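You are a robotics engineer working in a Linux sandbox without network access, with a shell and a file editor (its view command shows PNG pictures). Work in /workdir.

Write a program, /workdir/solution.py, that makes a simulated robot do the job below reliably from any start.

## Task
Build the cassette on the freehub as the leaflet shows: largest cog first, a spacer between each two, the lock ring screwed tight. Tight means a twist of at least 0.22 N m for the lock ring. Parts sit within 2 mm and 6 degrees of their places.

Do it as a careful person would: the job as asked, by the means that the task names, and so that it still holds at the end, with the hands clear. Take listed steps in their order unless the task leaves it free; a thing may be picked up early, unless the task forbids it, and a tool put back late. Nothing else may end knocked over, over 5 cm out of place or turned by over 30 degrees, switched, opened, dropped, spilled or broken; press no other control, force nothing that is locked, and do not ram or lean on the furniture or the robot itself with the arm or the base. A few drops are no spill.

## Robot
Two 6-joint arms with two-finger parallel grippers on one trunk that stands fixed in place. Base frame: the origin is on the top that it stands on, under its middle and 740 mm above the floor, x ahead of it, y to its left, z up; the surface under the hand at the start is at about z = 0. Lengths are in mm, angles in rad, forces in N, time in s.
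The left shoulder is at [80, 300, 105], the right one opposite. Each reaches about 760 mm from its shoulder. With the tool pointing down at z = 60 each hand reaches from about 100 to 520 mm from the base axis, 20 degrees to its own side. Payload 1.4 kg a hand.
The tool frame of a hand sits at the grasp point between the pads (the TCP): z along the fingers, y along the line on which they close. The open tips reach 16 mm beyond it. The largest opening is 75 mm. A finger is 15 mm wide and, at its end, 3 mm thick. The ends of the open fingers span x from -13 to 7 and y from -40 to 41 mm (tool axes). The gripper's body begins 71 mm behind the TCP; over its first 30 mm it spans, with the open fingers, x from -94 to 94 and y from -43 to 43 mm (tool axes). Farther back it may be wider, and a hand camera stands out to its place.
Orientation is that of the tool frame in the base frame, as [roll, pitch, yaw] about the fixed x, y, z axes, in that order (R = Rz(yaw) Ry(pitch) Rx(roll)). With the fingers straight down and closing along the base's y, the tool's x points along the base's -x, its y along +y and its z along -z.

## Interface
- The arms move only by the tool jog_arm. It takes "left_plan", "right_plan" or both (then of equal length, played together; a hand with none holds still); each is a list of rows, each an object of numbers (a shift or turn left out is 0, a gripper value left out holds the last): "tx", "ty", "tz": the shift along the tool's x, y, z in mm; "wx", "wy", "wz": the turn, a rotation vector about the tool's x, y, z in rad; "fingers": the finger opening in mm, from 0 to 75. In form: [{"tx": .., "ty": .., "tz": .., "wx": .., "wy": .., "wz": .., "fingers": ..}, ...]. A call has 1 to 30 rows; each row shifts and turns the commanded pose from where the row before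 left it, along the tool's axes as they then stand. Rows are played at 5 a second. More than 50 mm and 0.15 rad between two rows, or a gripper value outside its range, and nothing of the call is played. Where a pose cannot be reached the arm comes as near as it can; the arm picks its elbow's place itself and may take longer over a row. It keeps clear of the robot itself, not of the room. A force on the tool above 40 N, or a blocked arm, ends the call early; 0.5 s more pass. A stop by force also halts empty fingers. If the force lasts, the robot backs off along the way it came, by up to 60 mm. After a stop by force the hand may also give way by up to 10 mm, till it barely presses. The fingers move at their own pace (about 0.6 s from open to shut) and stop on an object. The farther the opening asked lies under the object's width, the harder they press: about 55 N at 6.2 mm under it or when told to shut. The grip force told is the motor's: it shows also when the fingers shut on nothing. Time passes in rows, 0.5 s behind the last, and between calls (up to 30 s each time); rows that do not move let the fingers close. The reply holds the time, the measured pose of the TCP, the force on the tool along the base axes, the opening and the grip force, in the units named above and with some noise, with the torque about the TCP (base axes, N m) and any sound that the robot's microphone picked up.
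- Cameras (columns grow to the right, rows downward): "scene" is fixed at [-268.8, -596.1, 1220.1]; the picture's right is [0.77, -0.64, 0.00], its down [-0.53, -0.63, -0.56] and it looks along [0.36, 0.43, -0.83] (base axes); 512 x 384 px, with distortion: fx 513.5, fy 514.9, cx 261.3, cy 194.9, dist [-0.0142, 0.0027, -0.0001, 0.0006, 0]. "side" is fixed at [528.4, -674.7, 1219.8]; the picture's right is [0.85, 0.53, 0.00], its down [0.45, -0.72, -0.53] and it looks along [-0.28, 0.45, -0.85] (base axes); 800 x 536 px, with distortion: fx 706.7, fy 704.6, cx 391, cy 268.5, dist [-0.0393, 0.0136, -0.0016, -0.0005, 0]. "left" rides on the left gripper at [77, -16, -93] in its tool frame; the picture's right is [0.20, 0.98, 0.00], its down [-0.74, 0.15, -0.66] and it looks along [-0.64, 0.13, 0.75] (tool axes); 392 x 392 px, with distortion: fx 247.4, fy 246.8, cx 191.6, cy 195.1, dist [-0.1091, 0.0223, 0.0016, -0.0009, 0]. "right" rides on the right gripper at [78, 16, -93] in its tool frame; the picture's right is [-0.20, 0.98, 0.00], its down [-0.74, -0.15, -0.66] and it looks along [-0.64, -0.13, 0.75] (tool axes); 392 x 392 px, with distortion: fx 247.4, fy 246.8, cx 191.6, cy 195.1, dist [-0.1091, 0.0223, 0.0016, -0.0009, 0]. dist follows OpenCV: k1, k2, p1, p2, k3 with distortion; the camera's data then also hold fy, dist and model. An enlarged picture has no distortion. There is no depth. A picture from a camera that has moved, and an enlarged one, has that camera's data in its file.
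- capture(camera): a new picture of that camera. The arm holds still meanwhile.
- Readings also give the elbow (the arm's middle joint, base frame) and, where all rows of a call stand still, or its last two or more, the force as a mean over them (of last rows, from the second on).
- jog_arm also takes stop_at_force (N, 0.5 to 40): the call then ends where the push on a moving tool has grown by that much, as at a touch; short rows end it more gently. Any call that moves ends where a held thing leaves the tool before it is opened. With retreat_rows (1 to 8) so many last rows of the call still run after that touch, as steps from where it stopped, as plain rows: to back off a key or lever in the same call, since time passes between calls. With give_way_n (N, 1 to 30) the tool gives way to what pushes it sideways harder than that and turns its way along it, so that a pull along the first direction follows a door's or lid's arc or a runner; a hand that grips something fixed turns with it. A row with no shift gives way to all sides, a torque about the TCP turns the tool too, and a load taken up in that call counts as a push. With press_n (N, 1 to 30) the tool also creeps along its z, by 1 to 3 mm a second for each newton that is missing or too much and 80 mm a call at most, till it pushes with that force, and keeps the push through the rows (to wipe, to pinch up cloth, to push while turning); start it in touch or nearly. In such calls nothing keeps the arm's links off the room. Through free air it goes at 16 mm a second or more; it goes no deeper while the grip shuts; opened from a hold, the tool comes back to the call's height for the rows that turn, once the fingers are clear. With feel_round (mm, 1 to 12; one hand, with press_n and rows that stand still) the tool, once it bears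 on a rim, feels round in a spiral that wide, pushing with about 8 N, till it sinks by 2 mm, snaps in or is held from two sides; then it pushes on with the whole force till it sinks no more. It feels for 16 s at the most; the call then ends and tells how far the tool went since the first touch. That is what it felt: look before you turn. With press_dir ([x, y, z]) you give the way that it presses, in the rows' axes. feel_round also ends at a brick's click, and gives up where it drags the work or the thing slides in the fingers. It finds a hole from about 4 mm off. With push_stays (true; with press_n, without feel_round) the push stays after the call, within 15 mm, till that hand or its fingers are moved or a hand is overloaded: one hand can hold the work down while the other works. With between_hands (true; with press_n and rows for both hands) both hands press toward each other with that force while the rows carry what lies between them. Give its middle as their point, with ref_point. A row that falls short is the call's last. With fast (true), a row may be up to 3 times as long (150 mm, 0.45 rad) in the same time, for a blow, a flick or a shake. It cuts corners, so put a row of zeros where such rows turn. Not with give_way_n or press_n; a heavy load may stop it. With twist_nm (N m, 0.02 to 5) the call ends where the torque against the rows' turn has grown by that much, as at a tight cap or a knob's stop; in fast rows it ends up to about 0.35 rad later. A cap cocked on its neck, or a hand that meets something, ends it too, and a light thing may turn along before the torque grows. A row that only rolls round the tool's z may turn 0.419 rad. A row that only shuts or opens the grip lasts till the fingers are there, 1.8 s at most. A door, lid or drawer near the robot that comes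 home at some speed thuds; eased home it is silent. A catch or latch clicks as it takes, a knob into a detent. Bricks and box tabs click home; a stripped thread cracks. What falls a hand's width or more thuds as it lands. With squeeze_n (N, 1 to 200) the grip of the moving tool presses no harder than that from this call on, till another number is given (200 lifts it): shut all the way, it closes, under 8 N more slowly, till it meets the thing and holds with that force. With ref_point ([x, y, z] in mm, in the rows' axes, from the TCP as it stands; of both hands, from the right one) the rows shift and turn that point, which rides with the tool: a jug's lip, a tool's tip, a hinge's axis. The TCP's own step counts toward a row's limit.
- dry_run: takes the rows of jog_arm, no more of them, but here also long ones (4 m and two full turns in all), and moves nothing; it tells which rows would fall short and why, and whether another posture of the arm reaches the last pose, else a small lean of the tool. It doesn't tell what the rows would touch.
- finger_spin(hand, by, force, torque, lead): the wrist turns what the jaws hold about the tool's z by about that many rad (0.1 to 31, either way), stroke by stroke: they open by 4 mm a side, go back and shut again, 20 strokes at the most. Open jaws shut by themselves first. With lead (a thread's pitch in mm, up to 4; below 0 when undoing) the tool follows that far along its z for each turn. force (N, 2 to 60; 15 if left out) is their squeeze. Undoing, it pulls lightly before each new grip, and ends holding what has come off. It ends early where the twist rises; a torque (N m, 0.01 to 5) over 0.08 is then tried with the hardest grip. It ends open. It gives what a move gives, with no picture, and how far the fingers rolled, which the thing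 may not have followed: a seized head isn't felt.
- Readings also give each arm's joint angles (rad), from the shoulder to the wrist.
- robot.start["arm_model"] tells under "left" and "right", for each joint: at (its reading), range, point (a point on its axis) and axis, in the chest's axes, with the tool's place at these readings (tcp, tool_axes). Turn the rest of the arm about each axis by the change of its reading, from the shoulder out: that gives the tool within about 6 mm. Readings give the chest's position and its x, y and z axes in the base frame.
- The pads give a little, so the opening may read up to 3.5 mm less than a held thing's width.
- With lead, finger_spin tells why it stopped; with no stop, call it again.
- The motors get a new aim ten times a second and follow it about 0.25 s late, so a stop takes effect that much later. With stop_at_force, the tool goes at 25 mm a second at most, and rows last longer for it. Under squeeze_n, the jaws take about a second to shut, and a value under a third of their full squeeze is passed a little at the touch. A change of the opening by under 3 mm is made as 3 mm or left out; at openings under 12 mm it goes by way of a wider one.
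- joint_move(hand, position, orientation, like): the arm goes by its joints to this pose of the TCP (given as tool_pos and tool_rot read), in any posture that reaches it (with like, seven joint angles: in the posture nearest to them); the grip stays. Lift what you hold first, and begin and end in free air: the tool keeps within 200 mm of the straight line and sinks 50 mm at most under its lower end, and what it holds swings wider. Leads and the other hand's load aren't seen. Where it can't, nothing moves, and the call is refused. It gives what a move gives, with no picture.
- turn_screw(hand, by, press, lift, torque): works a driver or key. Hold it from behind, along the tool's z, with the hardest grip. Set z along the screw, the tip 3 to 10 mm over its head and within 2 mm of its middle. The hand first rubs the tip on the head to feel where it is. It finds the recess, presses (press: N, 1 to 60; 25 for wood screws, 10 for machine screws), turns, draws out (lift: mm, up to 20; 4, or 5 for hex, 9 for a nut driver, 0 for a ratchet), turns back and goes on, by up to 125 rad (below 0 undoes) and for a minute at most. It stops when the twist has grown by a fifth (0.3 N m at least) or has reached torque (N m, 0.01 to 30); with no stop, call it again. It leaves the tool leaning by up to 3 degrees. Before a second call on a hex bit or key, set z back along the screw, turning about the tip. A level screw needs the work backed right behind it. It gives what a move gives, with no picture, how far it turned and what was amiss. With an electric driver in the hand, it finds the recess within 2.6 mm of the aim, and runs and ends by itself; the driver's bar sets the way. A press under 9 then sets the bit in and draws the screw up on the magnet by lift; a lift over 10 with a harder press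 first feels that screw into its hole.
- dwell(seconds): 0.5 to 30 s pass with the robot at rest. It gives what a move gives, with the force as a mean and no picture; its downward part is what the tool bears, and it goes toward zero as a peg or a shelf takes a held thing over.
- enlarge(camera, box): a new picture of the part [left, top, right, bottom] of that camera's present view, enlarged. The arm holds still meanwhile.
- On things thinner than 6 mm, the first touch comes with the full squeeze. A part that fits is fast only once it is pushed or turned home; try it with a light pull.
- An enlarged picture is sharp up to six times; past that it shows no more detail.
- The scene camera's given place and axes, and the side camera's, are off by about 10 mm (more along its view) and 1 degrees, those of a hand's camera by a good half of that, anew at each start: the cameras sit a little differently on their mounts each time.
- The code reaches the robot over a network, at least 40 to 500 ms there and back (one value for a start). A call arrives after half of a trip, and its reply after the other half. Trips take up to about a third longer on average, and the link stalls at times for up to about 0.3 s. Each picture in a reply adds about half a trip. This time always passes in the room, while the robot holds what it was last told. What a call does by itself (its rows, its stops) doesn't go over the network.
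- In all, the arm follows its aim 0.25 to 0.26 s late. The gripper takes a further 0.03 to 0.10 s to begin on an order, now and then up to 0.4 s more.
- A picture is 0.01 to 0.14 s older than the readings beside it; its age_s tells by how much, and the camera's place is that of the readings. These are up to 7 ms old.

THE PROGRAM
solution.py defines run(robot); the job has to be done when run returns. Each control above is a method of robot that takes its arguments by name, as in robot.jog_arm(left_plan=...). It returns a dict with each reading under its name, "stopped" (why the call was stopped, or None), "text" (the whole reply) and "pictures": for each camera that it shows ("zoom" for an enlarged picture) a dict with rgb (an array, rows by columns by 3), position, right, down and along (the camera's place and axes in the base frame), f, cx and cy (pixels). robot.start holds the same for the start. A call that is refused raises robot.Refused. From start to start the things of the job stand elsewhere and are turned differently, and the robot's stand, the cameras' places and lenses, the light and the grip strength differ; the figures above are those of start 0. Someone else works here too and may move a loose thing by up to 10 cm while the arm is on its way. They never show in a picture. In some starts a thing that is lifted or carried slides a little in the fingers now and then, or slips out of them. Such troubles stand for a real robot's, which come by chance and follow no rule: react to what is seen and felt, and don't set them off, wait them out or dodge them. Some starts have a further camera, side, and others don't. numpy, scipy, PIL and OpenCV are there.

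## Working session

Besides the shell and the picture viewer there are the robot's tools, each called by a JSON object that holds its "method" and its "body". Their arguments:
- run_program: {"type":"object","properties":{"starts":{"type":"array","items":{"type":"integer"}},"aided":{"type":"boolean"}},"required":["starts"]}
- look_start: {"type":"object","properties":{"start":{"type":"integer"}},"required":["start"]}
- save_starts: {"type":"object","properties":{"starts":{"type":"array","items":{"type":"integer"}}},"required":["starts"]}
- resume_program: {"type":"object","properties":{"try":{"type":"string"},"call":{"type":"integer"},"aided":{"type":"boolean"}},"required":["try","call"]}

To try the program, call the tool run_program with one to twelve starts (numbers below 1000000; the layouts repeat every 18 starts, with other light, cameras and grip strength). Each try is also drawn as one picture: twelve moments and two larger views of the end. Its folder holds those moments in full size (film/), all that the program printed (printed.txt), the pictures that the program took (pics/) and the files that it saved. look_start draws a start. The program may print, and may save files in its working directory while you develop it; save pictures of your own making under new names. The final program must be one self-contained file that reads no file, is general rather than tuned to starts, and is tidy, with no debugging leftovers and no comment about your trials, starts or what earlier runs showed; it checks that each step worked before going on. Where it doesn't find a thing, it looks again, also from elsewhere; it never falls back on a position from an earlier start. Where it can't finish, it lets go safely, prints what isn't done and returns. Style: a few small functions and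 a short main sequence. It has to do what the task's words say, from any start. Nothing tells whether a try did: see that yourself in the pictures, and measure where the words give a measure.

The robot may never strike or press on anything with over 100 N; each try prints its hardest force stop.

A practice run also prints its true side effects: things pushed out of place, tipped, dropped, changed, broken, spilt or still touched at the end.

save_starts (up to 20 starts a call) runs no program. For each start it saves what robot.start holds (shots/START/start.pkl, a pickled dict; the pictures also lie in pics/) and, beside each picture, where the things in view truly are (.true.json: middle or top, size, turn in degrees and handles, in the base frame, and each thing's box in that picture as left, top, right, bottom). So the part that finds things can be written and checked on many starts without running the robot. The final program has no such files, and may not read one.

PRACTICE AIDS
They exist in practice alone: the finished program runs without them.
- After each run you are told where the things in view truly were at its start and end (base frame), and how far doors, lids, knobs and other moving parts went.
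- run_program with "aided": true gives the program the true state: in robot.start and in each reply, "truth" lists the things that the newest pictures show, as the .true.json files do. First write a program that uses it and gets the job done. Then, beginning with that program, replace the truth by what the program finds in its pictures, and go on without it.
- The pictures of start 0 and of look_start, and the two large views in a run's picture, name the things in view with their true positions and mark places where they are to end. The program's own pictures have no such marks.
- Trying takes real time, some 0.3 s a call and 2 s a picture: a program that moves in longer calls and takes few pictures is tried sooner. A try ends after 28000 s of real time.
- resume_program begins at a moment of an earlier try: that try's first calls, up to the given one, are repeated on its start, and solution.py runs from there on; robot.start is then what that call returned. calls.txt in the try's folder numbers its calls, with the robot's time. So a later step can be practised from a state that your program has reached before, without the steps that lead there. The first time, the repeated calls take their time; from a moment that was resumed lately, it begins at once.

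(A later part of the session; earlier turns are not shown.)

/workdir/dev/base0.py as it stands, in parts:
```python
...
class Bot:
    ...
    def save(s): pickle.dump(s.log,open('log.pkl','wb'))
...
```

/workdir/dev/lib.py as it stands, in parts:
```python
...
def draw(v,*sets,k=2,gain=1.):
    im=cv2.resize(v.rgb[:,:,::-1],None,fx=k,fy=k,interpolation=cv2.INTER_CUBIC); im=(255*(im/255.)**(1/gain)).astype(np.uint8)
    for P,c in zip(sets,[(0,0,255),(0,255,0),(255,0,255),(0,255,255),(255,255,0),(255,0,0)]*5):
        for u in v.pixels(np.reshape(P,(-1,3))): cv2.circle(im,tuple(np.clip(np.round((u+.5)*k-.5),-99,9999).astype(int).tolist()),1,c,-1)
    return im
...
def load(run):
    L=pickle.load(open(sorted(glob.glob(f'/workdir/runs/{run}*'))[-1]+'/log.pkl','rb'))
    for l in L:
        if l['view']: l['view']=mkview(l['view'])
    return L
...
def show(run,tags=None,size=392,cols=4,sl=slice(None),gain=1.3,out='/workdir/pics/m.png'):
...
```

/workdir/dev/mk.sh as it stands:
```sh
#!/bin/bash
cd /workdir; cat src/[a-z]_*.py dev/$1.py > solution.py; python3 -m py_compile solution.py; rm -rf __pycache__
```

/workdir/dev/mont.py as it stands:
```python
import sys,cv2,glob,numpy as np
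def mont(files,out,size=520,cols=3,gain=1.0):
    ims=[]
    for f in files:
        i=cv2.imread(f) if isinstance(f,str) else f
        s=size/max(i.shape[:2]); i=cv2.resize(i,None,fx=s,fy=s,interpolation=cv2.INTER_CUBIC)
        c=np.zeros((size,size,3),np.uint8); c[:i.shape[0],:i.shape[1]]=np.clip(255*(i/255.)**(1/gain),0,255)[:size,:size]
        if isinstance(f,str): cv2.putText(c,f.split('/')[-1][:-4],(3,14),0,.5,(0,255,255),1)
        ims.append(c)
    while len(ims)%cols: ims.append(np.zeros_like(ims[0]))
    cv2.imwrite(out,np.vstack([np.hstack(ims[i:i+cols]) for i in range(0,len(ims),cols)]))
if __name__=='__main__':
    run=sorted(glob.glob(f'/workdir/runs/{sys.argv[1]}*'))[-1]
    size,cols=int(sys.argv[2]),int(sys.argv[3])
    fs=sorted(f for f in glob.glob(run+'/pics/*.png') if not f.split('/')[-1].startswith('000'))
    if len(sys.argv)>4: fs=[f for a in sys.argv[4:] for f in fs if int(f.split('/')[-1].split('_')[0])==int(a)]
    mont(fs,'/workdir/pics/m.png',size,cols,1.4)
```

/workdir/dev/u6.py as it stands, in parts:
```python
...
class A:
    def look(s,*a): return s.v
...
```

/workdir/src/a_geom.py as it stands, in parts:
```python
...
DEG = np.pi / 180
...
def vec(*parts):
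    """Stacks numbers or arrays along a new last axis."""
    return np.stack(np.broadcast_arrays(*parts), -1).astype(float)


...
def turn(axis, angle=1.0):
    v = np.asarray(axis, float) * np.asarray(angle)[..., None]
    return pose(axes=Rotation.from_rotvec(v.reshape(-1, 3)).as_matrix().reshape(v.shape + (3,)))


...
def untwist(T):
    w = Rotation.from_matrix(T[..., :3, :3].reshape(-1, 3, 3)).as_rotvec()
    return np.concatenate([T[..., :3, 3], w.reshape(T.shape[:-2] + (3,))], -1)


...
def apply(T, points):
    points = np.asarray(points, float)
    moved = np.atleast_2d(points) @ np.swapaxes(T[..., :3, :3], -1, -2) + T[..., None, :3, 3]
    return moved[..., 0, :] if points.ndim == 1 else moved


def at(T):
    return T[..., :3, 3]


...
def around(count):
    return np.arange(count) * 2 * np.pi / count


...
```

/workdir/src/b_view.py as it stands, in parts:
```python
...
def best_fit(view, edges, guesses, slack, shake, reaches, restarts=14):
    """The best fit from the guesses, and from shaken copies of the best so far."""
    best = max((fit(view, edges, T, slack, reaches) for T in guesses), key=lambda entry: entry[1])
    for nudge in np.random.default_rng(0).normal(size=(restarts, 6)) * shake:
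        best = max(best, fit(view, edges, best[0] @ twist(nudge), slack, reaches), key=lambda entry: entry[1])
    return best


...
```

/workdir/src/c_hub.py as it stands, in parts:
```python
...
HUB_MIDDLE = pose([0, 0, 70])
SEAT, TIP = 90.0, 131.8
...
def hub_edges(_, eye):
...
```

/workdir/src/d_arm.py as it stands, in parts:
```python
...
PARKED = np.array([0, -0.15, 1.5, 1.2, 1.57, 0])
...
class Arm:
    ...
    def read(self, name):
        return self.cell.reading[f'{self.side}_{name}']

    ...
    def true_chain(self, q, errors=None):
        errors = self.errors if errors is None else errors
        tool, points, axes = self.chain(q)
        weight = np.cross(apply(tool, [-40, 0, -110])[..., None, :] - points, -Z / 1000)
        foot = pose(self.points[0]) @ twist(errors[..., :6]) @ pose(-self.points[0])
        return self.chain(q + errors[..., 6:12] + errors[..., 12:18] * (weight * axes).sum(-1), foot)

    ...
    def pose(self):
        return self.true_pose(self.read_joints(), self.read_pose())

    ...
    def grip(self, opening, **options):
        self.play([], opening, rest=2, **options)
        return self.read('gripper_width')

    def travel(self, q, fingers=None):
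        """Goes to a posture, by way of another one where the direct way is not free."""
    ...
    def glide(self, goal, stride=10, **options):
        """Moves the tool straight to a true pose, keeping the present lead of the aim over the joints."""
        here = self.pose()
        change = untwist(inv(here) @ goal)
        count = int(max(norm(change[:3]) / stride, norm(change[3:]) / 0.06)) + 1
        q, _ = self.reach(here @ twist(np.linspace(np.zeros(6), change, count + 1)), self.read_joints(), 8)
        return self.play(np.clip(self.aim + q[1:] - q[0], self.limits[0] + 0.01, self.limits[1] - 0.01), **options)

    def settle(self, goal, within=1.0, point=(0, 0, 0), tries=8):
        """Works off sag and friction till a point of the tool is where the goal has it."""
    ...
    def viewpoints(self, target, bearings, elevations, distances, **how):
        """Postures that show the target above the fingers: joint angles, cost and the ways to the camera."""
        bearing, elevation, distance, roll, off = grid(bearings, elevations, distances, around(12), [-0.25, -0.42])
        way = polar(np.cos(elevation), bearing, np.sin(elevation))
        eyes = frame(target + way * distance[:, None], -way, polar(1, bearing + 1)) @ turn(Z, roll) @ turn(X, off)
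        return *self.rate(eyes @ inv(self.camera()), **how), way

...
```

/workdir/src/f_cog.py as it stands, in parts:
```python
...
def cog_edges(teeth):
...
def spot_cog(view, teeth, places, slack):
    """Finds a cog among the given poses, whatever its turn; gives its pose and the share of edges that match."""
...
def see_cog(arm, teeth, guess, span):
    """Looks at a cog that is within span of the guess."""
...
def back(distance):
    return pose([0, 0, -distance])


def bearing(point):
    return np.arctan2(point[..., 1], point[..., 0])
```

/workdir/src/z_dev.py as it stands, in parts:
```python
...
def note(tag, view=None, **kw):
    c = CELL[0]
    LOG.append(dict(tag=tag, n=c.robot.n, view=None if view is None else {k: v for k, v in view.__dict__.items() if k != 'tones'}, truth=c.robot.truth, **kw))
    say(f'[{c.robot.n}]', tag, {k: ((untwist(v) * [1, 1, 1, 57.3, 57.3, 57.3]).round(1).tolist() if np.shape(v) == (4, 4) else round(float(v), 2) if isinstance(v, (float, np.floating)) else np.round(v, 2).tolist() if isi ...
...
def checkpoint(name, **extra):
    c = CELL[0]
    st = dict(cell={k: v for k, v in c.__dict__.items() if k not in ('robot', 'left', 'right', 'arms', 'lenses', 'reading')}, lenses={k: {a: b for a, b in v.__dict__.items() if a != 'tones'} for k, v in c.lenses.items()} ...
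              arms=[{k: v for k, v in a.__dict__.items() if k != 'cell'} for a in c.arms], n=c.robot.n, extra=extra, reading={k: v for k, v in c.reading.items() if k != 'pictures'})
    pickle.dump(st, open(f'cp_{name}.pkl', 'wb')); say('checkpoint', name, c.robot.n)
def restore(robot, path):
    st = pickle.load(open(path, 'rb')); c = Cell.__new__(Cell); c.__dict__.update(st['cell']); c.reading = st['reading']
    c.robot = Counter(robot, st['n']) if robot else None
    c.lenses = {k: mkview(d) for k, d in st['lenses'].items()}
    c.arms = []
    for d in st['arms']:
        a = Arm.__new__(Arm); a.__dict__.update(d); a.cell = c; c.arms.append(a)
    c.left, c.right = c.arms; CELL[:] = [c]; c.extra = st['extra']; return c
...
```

```bash
cd /workdir; ls pics; cat runs/013_start15/calls.txt | sed -n 130,145p; python3 -c "
from PIL import Image
a=Image.open('runs/013_start15/pics/168_zoom.png'); b=Image.open('runs/013_start15/pics/169_zoom.png'); c=Image.open('runs/013_start15/pics/138_zoom.png'); print(a.size,b.size)
m=Image.new('RGB',(1600,800)); m.paste(b.resize((800,800),Image.BICUBIC),(0,0)); m.paste(c.resize((800,800),Image.BICUBIC),(800,0)); m=m.point(lambda v:255*(v/255)**0.6); m.save('pics/n.png')"
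```

```text
a.png
b.png
m.png
scenes0.png
scenes1.png
130 252.1 s jog_arm
131 252.9 s jog_arm
132 253.7 s jog_arm
133 254.5 s jog_arm
134 255.3 s jog_arm
135 256.1 s jog_arm
136 256.8 s jog_arm
137 257.6 s jog_arm
138 257.7 s enlarge
139 257.9 s enlarge
140 258.1 s enlarge
141 258.9 s jog_arm
142 259.6 s jog_arm
143 260.4 s jog_arm
144 261.2 s jog_arm
145 262.0 s jog_arm
(392, 392) (392, 392)
```

View /workdir/pics/n.png

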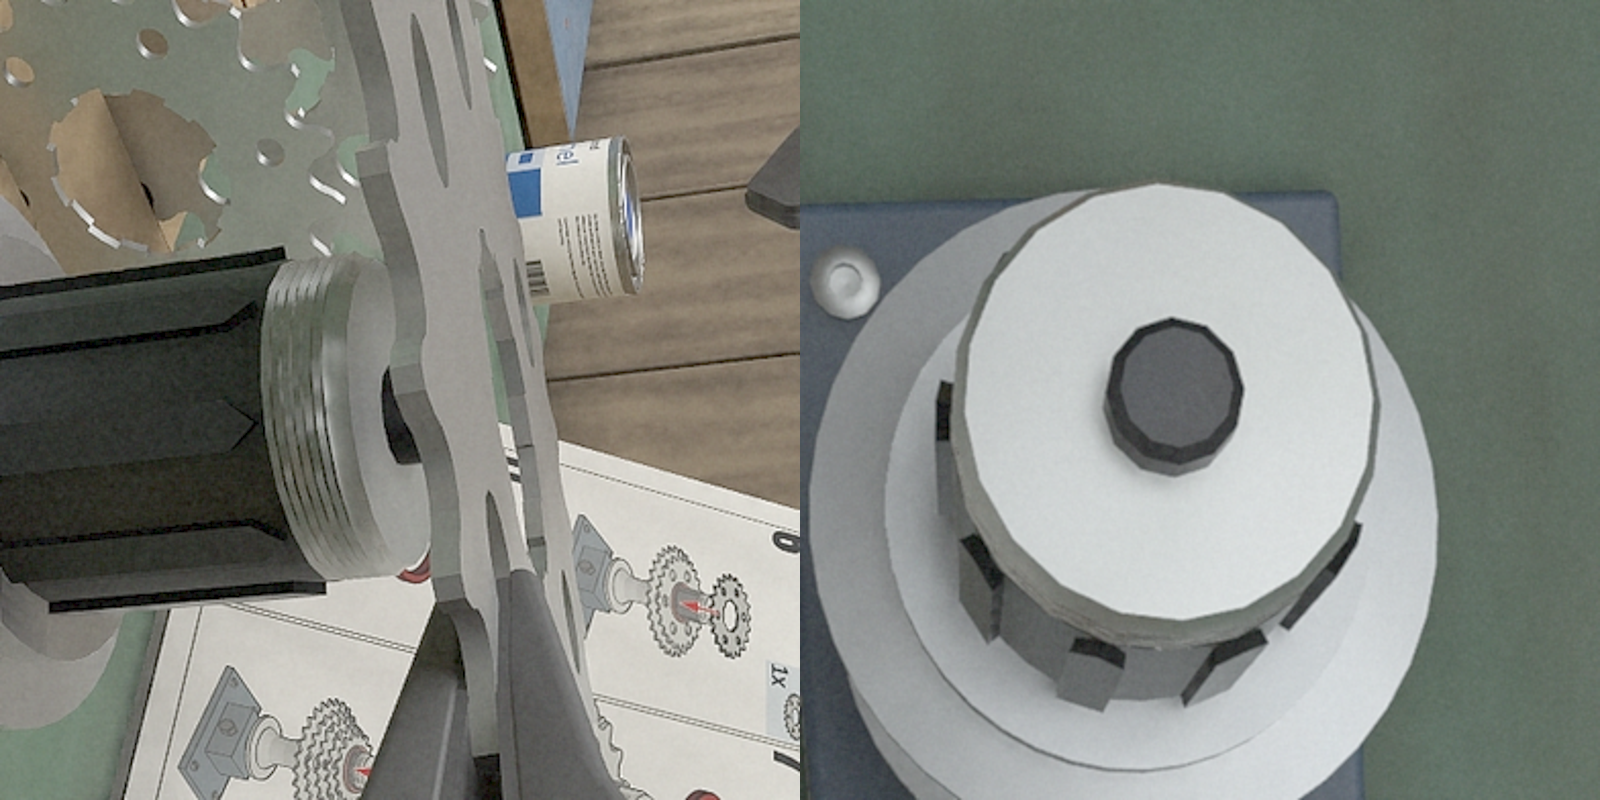

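```bash
cd /workdir; cat > dev/x4.py <<'EOF'
def over_hub(b,tilt,z,far=0.,side=0.):
    return turn(Z,b)@pose([-far,side,z])@turn(Y,-tilt)
def experiment(robot):
    c=restore(robot,'/workdir/runs/013_start15/cp_over28.pkl'); L,R=c.left,c.right; n=28
    held,fix=c.extra['held'],c.extra['fix']; b=260*DEG; a=bearing(at(inv(held)))
    G=lambda tilt,z,far=0,side=0: over_hub(b,tilt*DEG,z,far,side)@turn(Z,-a)@inv(held)
    def report(tag,pic=True):
        C=R.pose()@held; loc=turn(Z,-b)@C@turn(Z,a); aim=turn(Z,-b)@R.true_chain(R.aim)[0]@held@turn(Z,a)
        note(tag,R.look(TIP*Z,80) if pic else None,loc=loc,aim=aim,F=turn(Z,-b)[:3,:3]@R.read('contact_force'),w=R.read('gripper_width'))
    def top():
        C=see_cog(L,n,inv(fix)@R.pose()@held,4)
        if C is not None: note('seen',loc=turn(Z,-b)@fix@C@turn(Z,a))
    R.settle(G(8,139,2.5),.7,at(held)); report('above'); top()
    R.glide(G(8,133.5,2.5),3,rest=1); report('dip')
    R.glide(G(8,133.5,-2),2,rest=1); report('pull'); top()
    R.glide(G(8,130,-1),2,rest=1); report('low1'); 
    R.glide(G(4,127,0),2,rest=1); report('low2'); top()
    R.grip(5); report('loose'); top()
    R.grip(10); report('open'); 
    R.glide(R.pose()@back(30),5); report('away'); note('top',L.look(TIP*Z,140))
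    R.glide(R.pose()@back(30),5); note('own',R.look(110*Z,140))
EOF
dev/mk.sh x4
```

```text
(no output)
```

{"method": "resume_program", "body": {"try": "013_start15", "call": 138}}

```text
start 15: the program ran to its end; ended at 277 s after 29 calls; force stops 0; side effects: none; picture: runs/014_start15/film.png
truly, at the start (base frame, mm): twenty-eight tooth cog middle [340.0, 293.0, 65.0], turned 90.0 degrees; cog spacer middle [273.0, -210.0, 14.0], turned -94.0 degrees; twenty-four tooth cog middle [340.0, 193.0, 57.0], turned 90.0 degrees; cog spacer middle [270.0, -275.0, 17.0], turned -90.0 degrees; twenty-one tooth cog middle [340.0, 393.0, 50.0], turned 90.0 degrees; cog spacer middle [270.0, -350.0, 17.0], turned -90.0 degrees; eighteen tooth cog middle [339.0, 145.0, 44.0], turned 0.0 degrees; cog spacer middle [360.0, -201.0, 17.0], turned -87.0 degrees; sixteen tooth cog middle [339.0, 245.0, 40.0], turned 0.0 degrees; cog spacer middle [357.0, -275.0, 17.0], turned -89.0 degrees; fourteen tooth cog middle [338.0, 345.0, 36.0], turned 0.0 degrees; lock ring middle [366.0, -341.0, 18.0], turned -92.0 degrees; leaflet middle [557.0, 37.0, 133.0], turned -85.0 degrees; enamel mug middle [630.0, -580.0, 40.0], turned -76.0 degrees; small enamel tin middle [630.0, 580.0, 36.0], turned -110.0 degrees
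truly, at the end (base frame, mm): twenty-eight tooth cog middle [290.0, 0.0, 93.0], turned -170.0 degrees; cog spacer middle [273.0, -210.0, 14.0], turned -94.0 degrees; twenty-four tooth cog middle [340.0, 193.0, 57.0], turned 90.0 degrees; cog spacer middle [270.0, -275.0, 17.0], turned -90.0 degrees; twenty-one tooth cog middle [340.0, 393.0, 50.0], turned 90.0 degrees; cog spacer middle [270.0, -350.0, 17.0], turned -90.0 degrees; eighteen tooth cog middle [339.0, 145.0, 44.0], turned 0.0 degrees; cog spacer middle [360.0, -201.0, 17.0], turned -87.0 degrees; sixteen tooth cog middle [339.0, 245.0, 40.0], turned 0.0 degrees; cog spacer middle [357.0, -275.0, 17.0], turned -89.0 degrees; fourteen tooth cog middle [338.0, 345.0, 36.0], turned 0.0 degrees; lock ring middle [366.0, -341.0, 18.0], turned -92.0 degrees; leaflet middle [557.0, 37.0, 133.0], turned -85.0 degrees
```

```bash
cd /workdir; cat runs/014_start15/dev.txt; cd dev; python3 -c "
from lib import *
show('014',size=320,cols=5,gain=1.6)"
```

```text
[146] above {'loc': [-2.6, -0.4, 139.4, 0.2, -7.9, 0.3], 'aim': [-5.2, 1.0, 146.1, 1.1, -7.1, 0.1], 'F': [-0.37, -1.38, 0.7], 'w': 1.6}
[147] cog {'teeth': 28, 'off': [0.4, 0.4, 0.1, -0.1, -0.0, 0.1], 'share': 0.87}
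[147] seen {'loc': [-2.0, -0.6, 139.5, 0.2, -7.8, 0.4]}
[149] dip {'loc': [-3.7, 1.4, 138.8, 0.5, -8.0, -0.1], 'aim': [-5.2, 1.5, 140.3, 0.9, -7.1, -0.2], 'F': [0.12, -0.69, 0.5], 'w': 1.6}
[151] pull {'loc': [0.0, 1.9, 133.8, 0.1, -7.7, -0.1], 'aim': [0.6, 0.0, 134.9, 0.4, -7.2, -0.1], 'F': [-3.98, 0.11, -0.2], 'w': 1.6}
[152] cog {'teeth': 28, 'off': [0.7, -0.5, 0.3, -0.1, 0.2, 0.1], 'share': 0.87}
[152] seen {'loc': [-0.2, 1.0, 134.1, 0.2, -7.5, 0.0]}
[154] low1 {'loc': [-0.2, 0.8, 133.1, 0.5, -7.5, -0.1], 'aim': [1.6, -1.8, 131.1, 0.3, -7.5, -0.0], 'F': [-2.29, 0.92, -0.1], 'w': 1.6}
[156] low2 {'loc': [0.4, -0.1, 123.0, -0.0, -4.8, -0.7], 'aim': [2.0, -3.0, 125.5, -0.2, -4.0, 0.1], 'F': [-3.28, 0.74, 0.1], 'w': 1.6}
[157] cog {'teeth': 28, 'off': [0.2, -0.5, 0.9, -0.1, 0.1, 0.1], 'share': 0.83}
[157] seen {'loc': [-0.1, -0.4, 123.9, 0.0, -4.6, -0.6]}
[159] loose {'loc': [1.0, -1.0, 118.9, -1.1, -5.0, -0.4], 'aim': [2.0, -3.0, 125.5, -0.2, -4.0, 0.1], 'F': [-1.71, -0.1, 0.1], 'w': 5.3}
[160] cog {'teeth': 28, 'off': [-1.7, -1.6, -7.0, 8.3, -3.7, -1.7], 'share': 0.79}
[160] seen {'loc': [-0.5, -0.2, 111.8, -1.4, -14.2, -2.0]}
[162] open {'loc': [1.2, -1.2, 119.4, -1.3, -5.0, -0.4], 'aim': [2.0, -3.0, 125.5, -0.2, -4.0, 0.1], 'F': [-1.44, 0.66, -2.7], 'w': 10.2}
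[164] away {'loc': [30.7, -0.5, 129.7, -0.1, -4.0, -0.4], 'aim': [31.8, -3.8, 127.5, -0.1, -4.2, 0.1], 'F': [-1.43, 1.78, -1.3], 'w': 10.2}
[165] top {}
[167] own {}
```

View /workdir/pics/m.png

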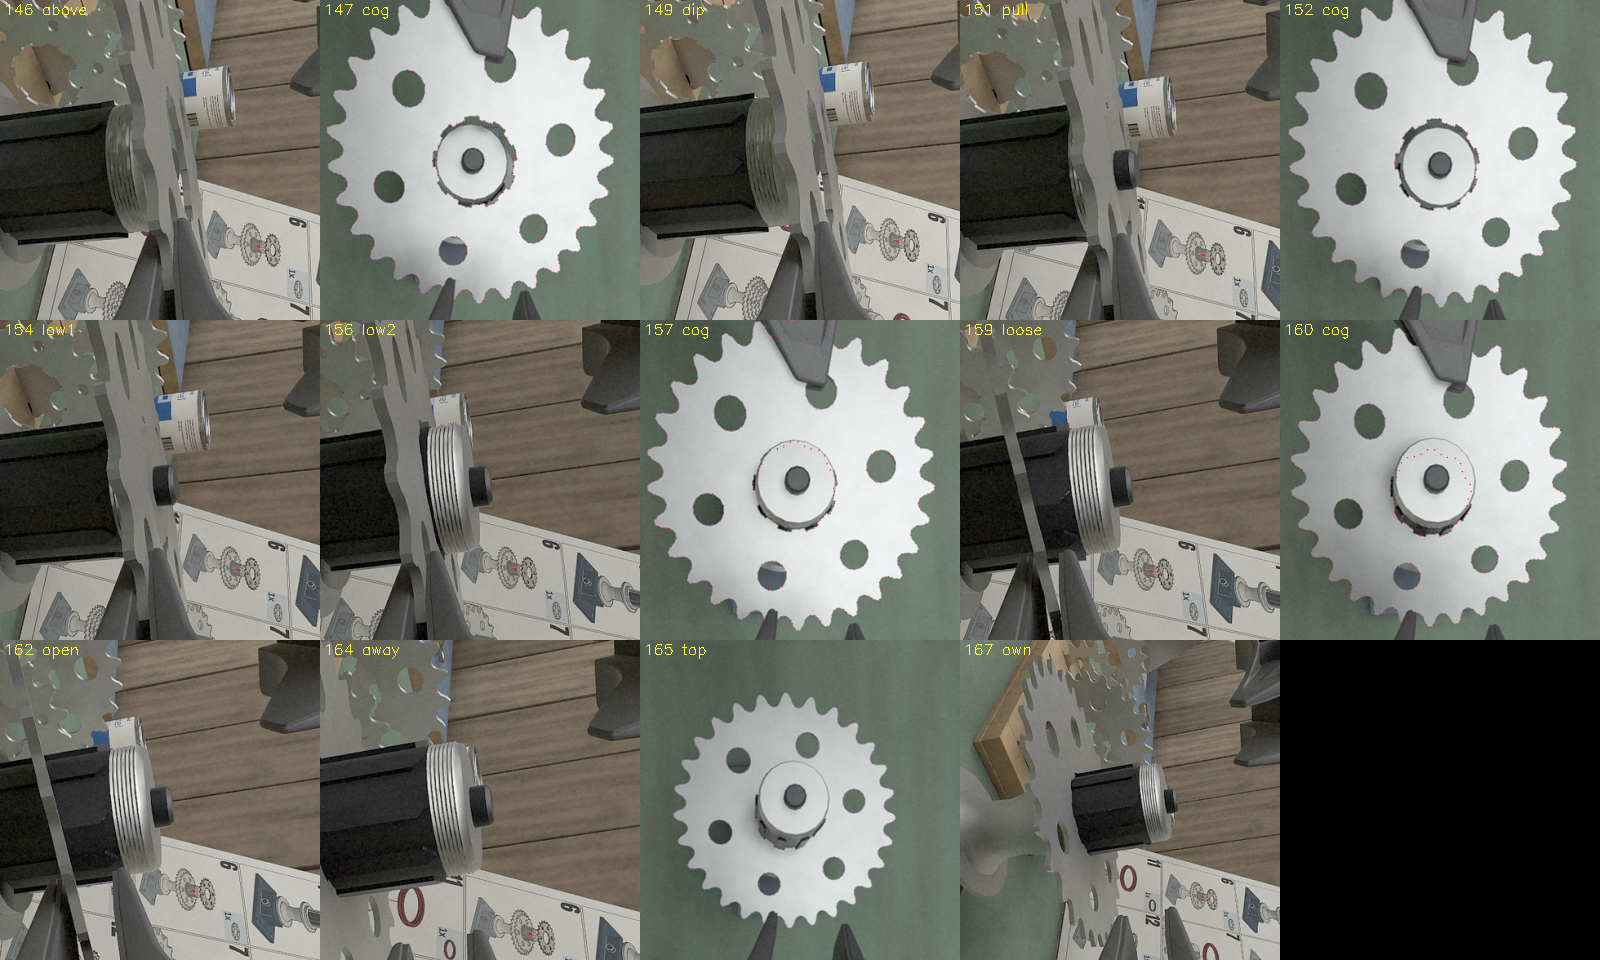

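View /workdir/runs/014_start15/film.png

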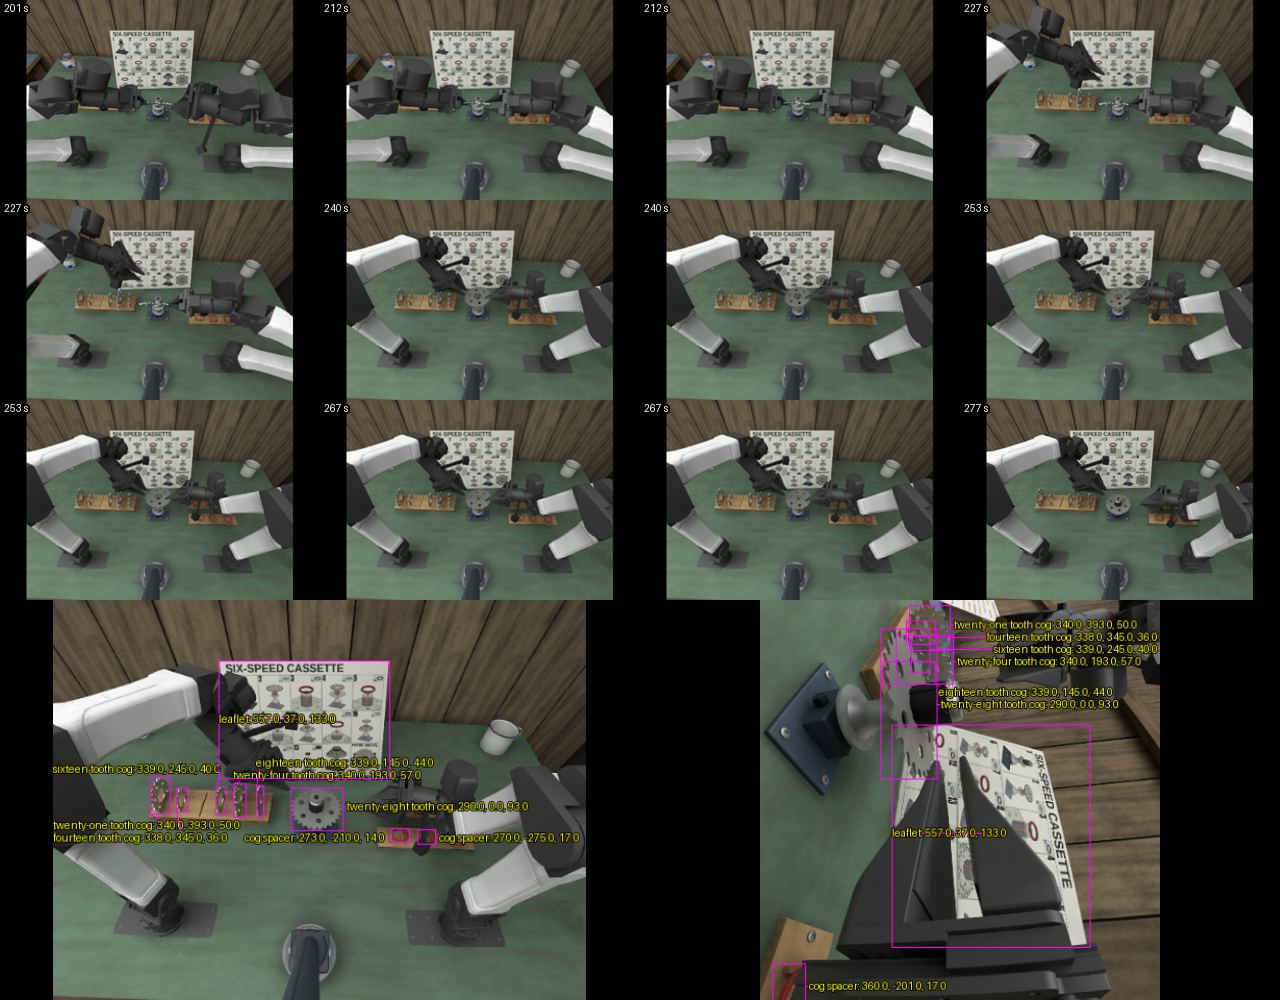

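```bash
cd /workdir; ls runs/014_start15/film runs/014_start15/pics start0 start0/pics; cd dev; python3 -c "
from lib import *
show('014',size=780,cols=2,gain=1.6,sl=slice(-2,None))"
```

```text
runs/014_start15/film:
00_201s.png
01_212s.png
02_212s.png
03_227s.png
04_227s.png
05_240s.png
06_240s.png
07_253s.png
08_253s.png
09_267s.png
10_267s.png
11_277s.png

runs/014_start15/pics:
169_zoom.json
169_zoom.png
177_zoom.json
177_zoom.png
178_zoom.json
178_zoom.png
180_zoom.json
180_zoom.png
183_zoom.json
183_zoom.png
184_zoom.json
184_zoom.png
186_zoom.json
186_zoom.png
188_zoom.json
188_zoom.png
189_zoom.json
189_zoom.png
191_zoom.json
191_zoom.png
192_zoom.json
192_zoom.png
194_zoom.json
194_zoom.png
196_zoom.json
196_zoom.png
197_zoom.json
197_zoom.png
199_zoom.json
199_zoom.png

start0:
pics

start0/pics:
000_left.json
000_left.png
000_right.json
000_right.png
000_scene.json
000_scene.png
000_side.json
000_side.png
```

View /workdir/pics/m.png

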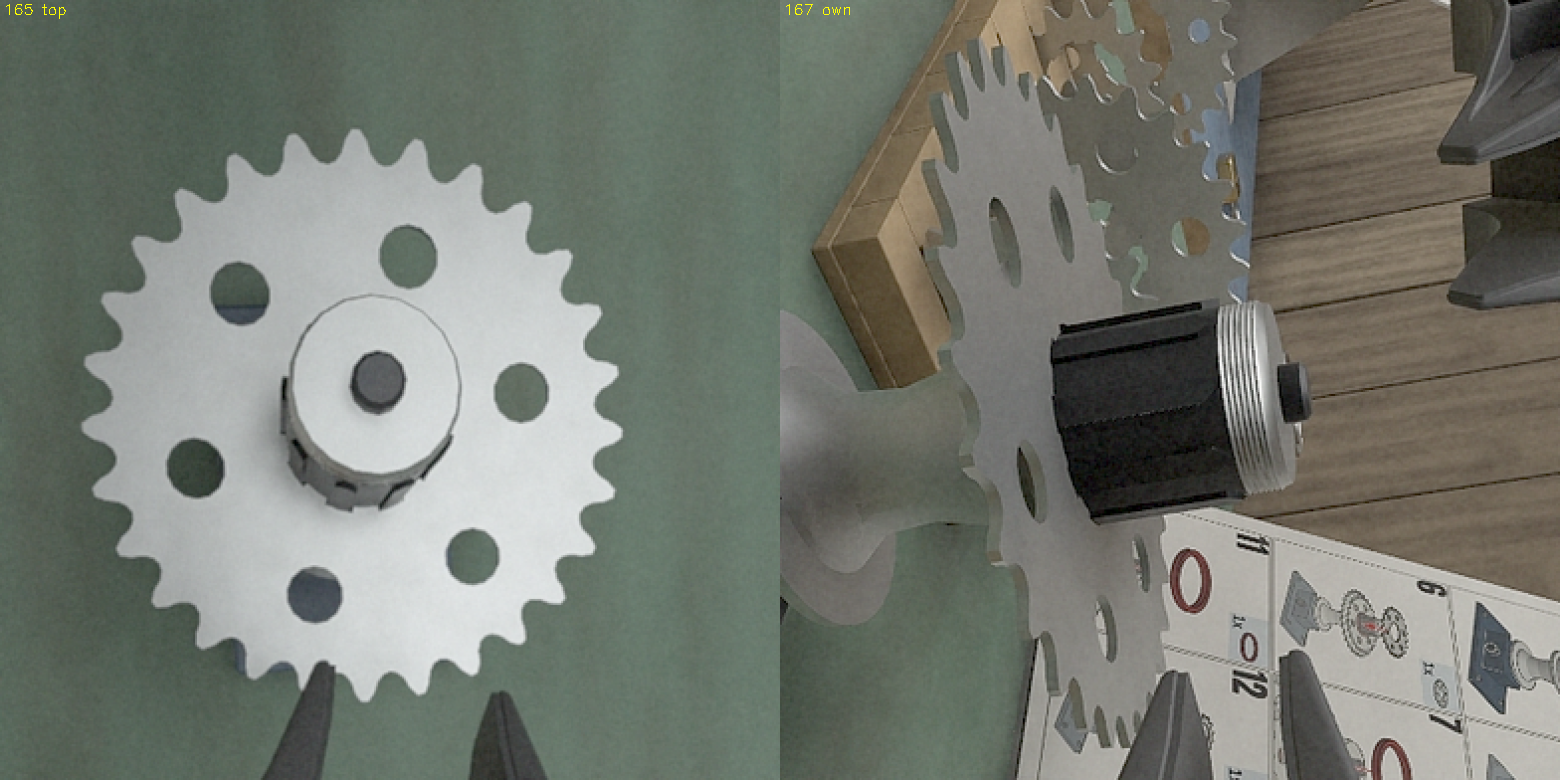

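```bash
cd /workdir/dev; cat > v1.py <<'EOF'
from lib import *
L=load('014'); ims=[]
for l in L[-2:]:
    v=l['view']
    T,sh=best_fit(v,tip_edges,[HUB_MIDDLE],[3,3,3,.003,.003,.003],[1,1,1,0,0,0],(16,10,6,3,2),6); print('tip',at(T),sh)
    v.pose=HUB_MIDDLE@inv(T)@v.pose
    C,sh=spot_cog(v,28,pose(vec(0,0,np.arange(88,98,1.))),[3,3,3,.05,.05,.2]); print(untwist(C)*[1,1,1,57.3,57.3,57.3],sh, np.degrees(bearing(C[:3,0])), C[:3,2])
    ims.append(draw(v,apply(C,cog_edges(28)(None,apply(inv(C),at(v.pose)))[:,0]),apply(HUB_MIDDLE,hub_edges(None,apply(inv(HUB_MIDDLE),at(v.pose)))[:,0]),gain=1.8))
mont(ims,'/workdir/pics/m.png',784,2)
EOF
python3 v1.py
```

```text
tip [ 0.04 -0.07 68.95] 0.9726027397260274
[   0.13    0.88   98.48   -0.35    0.4  -169.27] 0.8508474576271187 -169.26239583980157 [ 0. -0.  1.]
tip [ 0.5   0.15 68.04] 0.9305555555555556
[ -1.77  -1.41  94.01  -1.04  -0.9  129.39] 0.32428355957767724 129.38451595367715 [-0.02 -0.01  1.  ]
```

View /workdir/pics/m.png

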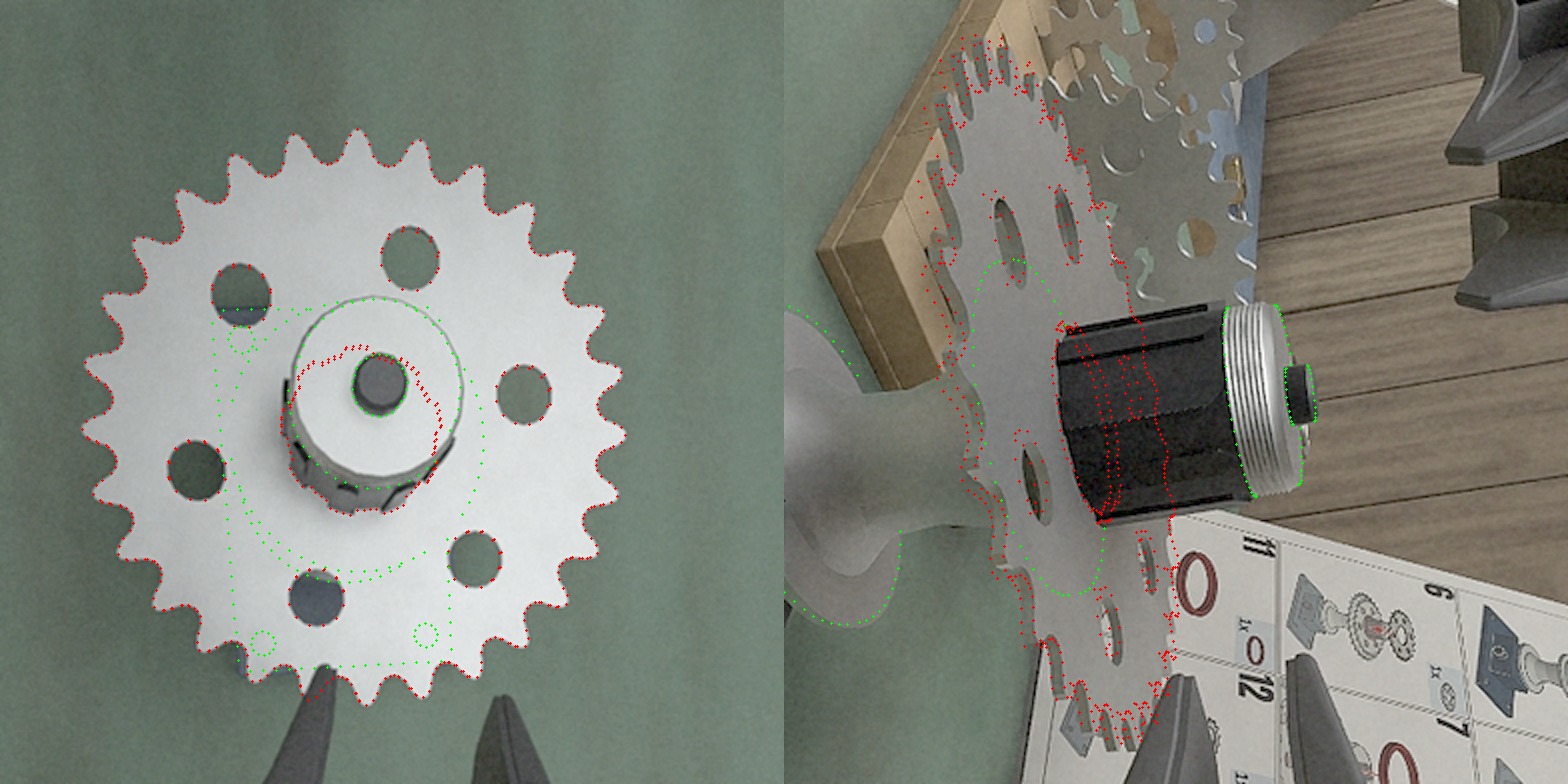

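```bash
cd /workdir; cat > dev/x5.py <<'EOF'
def over_hub(b,tilt,z,far=0.,side=0.):
    return turn(Z,b)@pose([-far,side,z])@turn(Y,-tilt)
def experiment(robot):
    c=restore(robot,'/workdir/runs/013_start15/cp_over28.pkl'); L,R=c.left,c.right; n=28
    held,fix=c.extra['held'],c.extra['fix']; a=bearing(at(inv(held))); b=280*DEG
    G=lambda tilt,z,far=0,side=0: over_hub(b,tilt*DEG,z,far,side)@turn(Z,-a)@inv(held)
    def report(tag,pic=True):
        C=R.pose()@held; loc=turn(Z,-b)@C@turn(Z,a); aim=turn(Z,-b)@R.true_chain(R.aim)[0]@held@turn(Z,a)
        note(tag,R.look(TIP*Z,80) if pic else None,loc=loc,aim=aim,F=turn(Z,-b)[:3,:3]@R.read('contact_force'),w=R.read('gripper_width'))
    def top():
        C=see_cog(L,n,inv(fix)@R.pose()@held,4)
        if C is not None: note('seen',loc=turn(Z,-b)@fix@C@turn(Z,a),yaw=bearing(C[:3,0])/DEG)
    R.glide(G(12,150,2.5))
    R.settle(G(12,139,2.5),.7,at(held)); report('above'); top()
    R.glide(G(12,133.5,2.5),3,rest=1); report('dip')
    R.glide(G(12,133.5,-2),2,rest=1); report('pull'); top()
    R.glide(G(10,130,-1),2,rest=1); report('low1'); 
    R.glide(G(8,127,0),2,rest=1); report('low2'); top()
    R.grip(5); report('loose'); top()
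    R.grip(10); report('open'); 
    R.glide(R.pose()@back(30),5); report('away'); note('top',L.look(TIP*Z,140))
    R.glide(R.pose()@back(30),5); note('own',R.look(110*Z,140)); R.load=R.load[:0]; c.stack=94
    R.travel(PARKED); L.travel(PARKED); checkpoint('seated28')
    for A in (L,R):
        seen=[]
        for k in range(6):
            q,cost,way=A.viewpoints(100*Z,around(12),np.array([20,35,50,75])*DEG,[170,230])
            nov=norm(way[:,None]-seen,axis=2).min(1) if seen else -way[:,2]
            i=np.argmax(nov-cost); seen.append(way[i]); A.travel(q[i]); note('multi',A.look(85*Z,180),side=A.side); note('multitip',A.look(120*Z,60))
        A.travel(PARKED)
EOF
dev/mk.sh x5
```

```text
(no output)
```

{"method": "resume_program", "body": {"try": "013_start15", "call": 138}}

```text
start 15: the program ran to its end; ended at 395 s after 73 calls; force stops 0; side effects: none; picture: runs/015_start15/film.png
truly, at the start (base frame, mm): twenty-eight tooth cog middle [340.0, 293.0, 65.0], turned 90.0 degrees; cog spacer middle [273.0, -210.0, 14.0], turned -94.0 degrees; twenty-four tooth cog middle [340.0, 193.0, 57.0], turned 90.0 degrees; cog spacer middle [270.0, -275.0, 17.0], turned -90.0 degrees; twenty-one tooth cog middle [340.0, 393.0, 50.0], turned 90.0 degrees; cog spacer middle [270.0, -350.0, 17.0], turned -90.0 degrees; eighteen tooth cog middle [339.0, 145.0, 44.0], turned 0.0 degrees; cog spacer middle [360.0, -201.0, 17.0], turned -87.0 degrees; sixteen tooth cog middle [339.0, 245.0, 40.0], turned 0.0 degrees; cog spacer middle [357.0, -275.0, 17.0], turned -89.0 degrees; fourteen tooth cog middle [338.0, 345.0, 36.0], turned 0.0 degrees; lock ring middle [366.0, -341.0, 18.0], turned -92.0 degrees; leaflet middle [557.0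, 37.0, 133.0], turned -85.0 degrees; enamel mug middle [630.0, -580.0, 40.0], turned -76.0 degrees; small enamel tin middle [630.0, 580.0, 36.0], turned -110.0 degrees
truly, at the end (base frame, mm): twenty-eight tooth cog middle [290.0, 0.0, 123.0], turned -150.0 degrees; cog spacer middle [273.0, -210.0, 14.0], turned -94.0 degrees; twenty-four tooth cog middle [340.0, 193.0, 57.0], turned 90.0 degrees; cog spacer middle [270.0, -275.0, 17.0], turned -90.0 degrees; twenty-one tooth cog middle [340.0, 393.0, 50.0], turned 90.0 degrees; cog spacer middle [270.0, -350.0, 17.0], turned -90.0 degrees; eighteen tooth cog middle [339.0, 145.0, 44.0], turned 0.0 degrees; cog spacer middle [360.0, -201.0, 17.0], turned -87.0 degrees; sixteen tooth cog middle [339.0, 245.0, 40.0], turned 0.0 degrees; cog spacer middle [357.0, -275.0, 17.0], turned -89.0 degrees; fourteen tooth cog middle [338.0, 345.0, 36.0], turned 0.0 degrees; lock ring middle [366.0, -341.0, 18.0], turned -92.0 degrees; leaflet middle [557.0, 37.0, 133.0], turned -85.0 degrees; enamel mug middle [630.0, -580.0, 40.0], turned -76.0 degrees; small enamel tin middle [630.0, 580.0, 36.0], turned -110.0 degrees
```

```bash
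cd /workdir; cat runs/015_start15/dev.txt; cd dev; python3 -c "
from lib import *
show('015',size=320,cols=5,gain=1.6,sl=slice(0,20))"
```

```text
[144] above {'loc': [-2.7, 0.2, 138.7, -0.5, -11.8, 0.2], 'aim': [-3.6, -3.6, 146.0, -0.0, -10.7, 0.8], 'F': [0.99, 2.16, 0.2], 'w': 1.6}
[145] cog {'teeth': 28, 'off': [-0.1, 0.2, -0.3, 0.1, 0.4, -0.1], 'share': 0.85}
[145] seen {'loc': [-2.4, 0.3, 138.4, -0.1, -11.8, 0.1], 'yaw': -148.16}
[147] dip {'loc': [-2.3, -0.3, 135.8, 0.2, -11.7, 0.1], 'aim': [-3.5, -3.8, 140.8, 0.5, -10.9, 0.6], 'F': [-0.05, 0.31, 0.0], 'w': 1.6}
[149] pull {'loc': [0.8, -0.1, 135.1, 1.2, -11.8, -0.0], 'aim': [0.8, -3.2, 138.5, 0.3, -11.1, 0.4], 'F': [-1.54, -0.64, 0.0], 'w': 1.6}
[150] cog {'teeth': 28, 'off': [-0.3, -0.8, 0.2, -0.0, 0.6, -0.0], 'share': 0.84}
[150] seen {'loc': [0.0, -0.1, 135.1, 1.7, -11.5, 0.0], 'yaw': -148.1}
[152] low1 {'loc': [0.1, 1.3, 130.0, -0.3, -10.7, -0.4], 'aim': [1.1, -3.3, 133.3, -0.9, -9.4, 0.5], 'F': [0.03, 0.2, 0.1], 'w': 1.6}
[154] low2 {'loc': [1.1, 0.5, 129.0, 0.7, -8.2, 0.1], 'aim': [1.4, -5.4, 129.9, -0.6, -6.9, 1.1], 'F': [-0.46, -0.32, 0.9], 'w': 1.6}
[155] cog {'teeth': 28, 'off': [-0.1, -1.1, 0.9, 0.0, 0.4, -0.0], 'share': 0.86}
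[155] seen {'loc': [-0.1, 0.1, 129.8, 1.1, -8.1, 0.1], 'yaw': -147.84}
[157] loose {'loc': [0.8, -0.2, 130.2, 0.1, -7.9, 0.4], 'aim': [1.4, -5.4, 129.9, -0.6, -6.9, 1.1], 'F': [0.81, 0.57, 0.1], 'w': 5.3}
[158] cog {'teeth': 28, 'off': [-0.5, -0.8, -0.4, -0.0, 0.5, -0.5], 'share': 0.86}
[158] seen {'loc': [-0.0, -0.0, 129.7, 0.6, -7.7, -0.1], 'yaw': -148.12}
[160] open {'loc': [1.0, -0.9, 129.5, -0.1, -7.6, 0.2], 'aim': [1.4, -5.4, 129.9, -0.6, -6.9, 1.1], 'F': [-1.05, 0.39, -0.1], 'w': 10.2}
[162] away {'loc': [29.2, -4.5, 133.6, -0.9, -7.1, 0.6], 'aim': [30.6, -4.0, 134.9, -0.5, -6.6, 0.7], 'F': [-0.61, -1.72, -0.9], 'w': 10.2}
[163] top {}
[165] own {}
checkpoint seated28 167
[169] multi {'side': 'left'}
[170] multitip {}
[172] multi {'side': 'left'}
[173] multitip {}
[176] multi {'side': 'left'}
[177] multitip {}
[180] multi {'side': 'left'}
[181] multitip {}
[183] multi {'side': 'left'}
[184] multitip {}
[187] multi {'side': 'left'}
[188] multitip {}
[192] multi {'side': 'right'}
[193] multitip {}
[195] multi {'side': 'right'}
[196] multitip {}
[198] multi {'side': 'right'}
[199] multitip {}
[202] multi {'side': 'right'}
[203] multitip {}
[205] multi {'side': 'right'}
[206] multitip {}
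[208] multi {'side': 'right'}
[209] multitip {}
```

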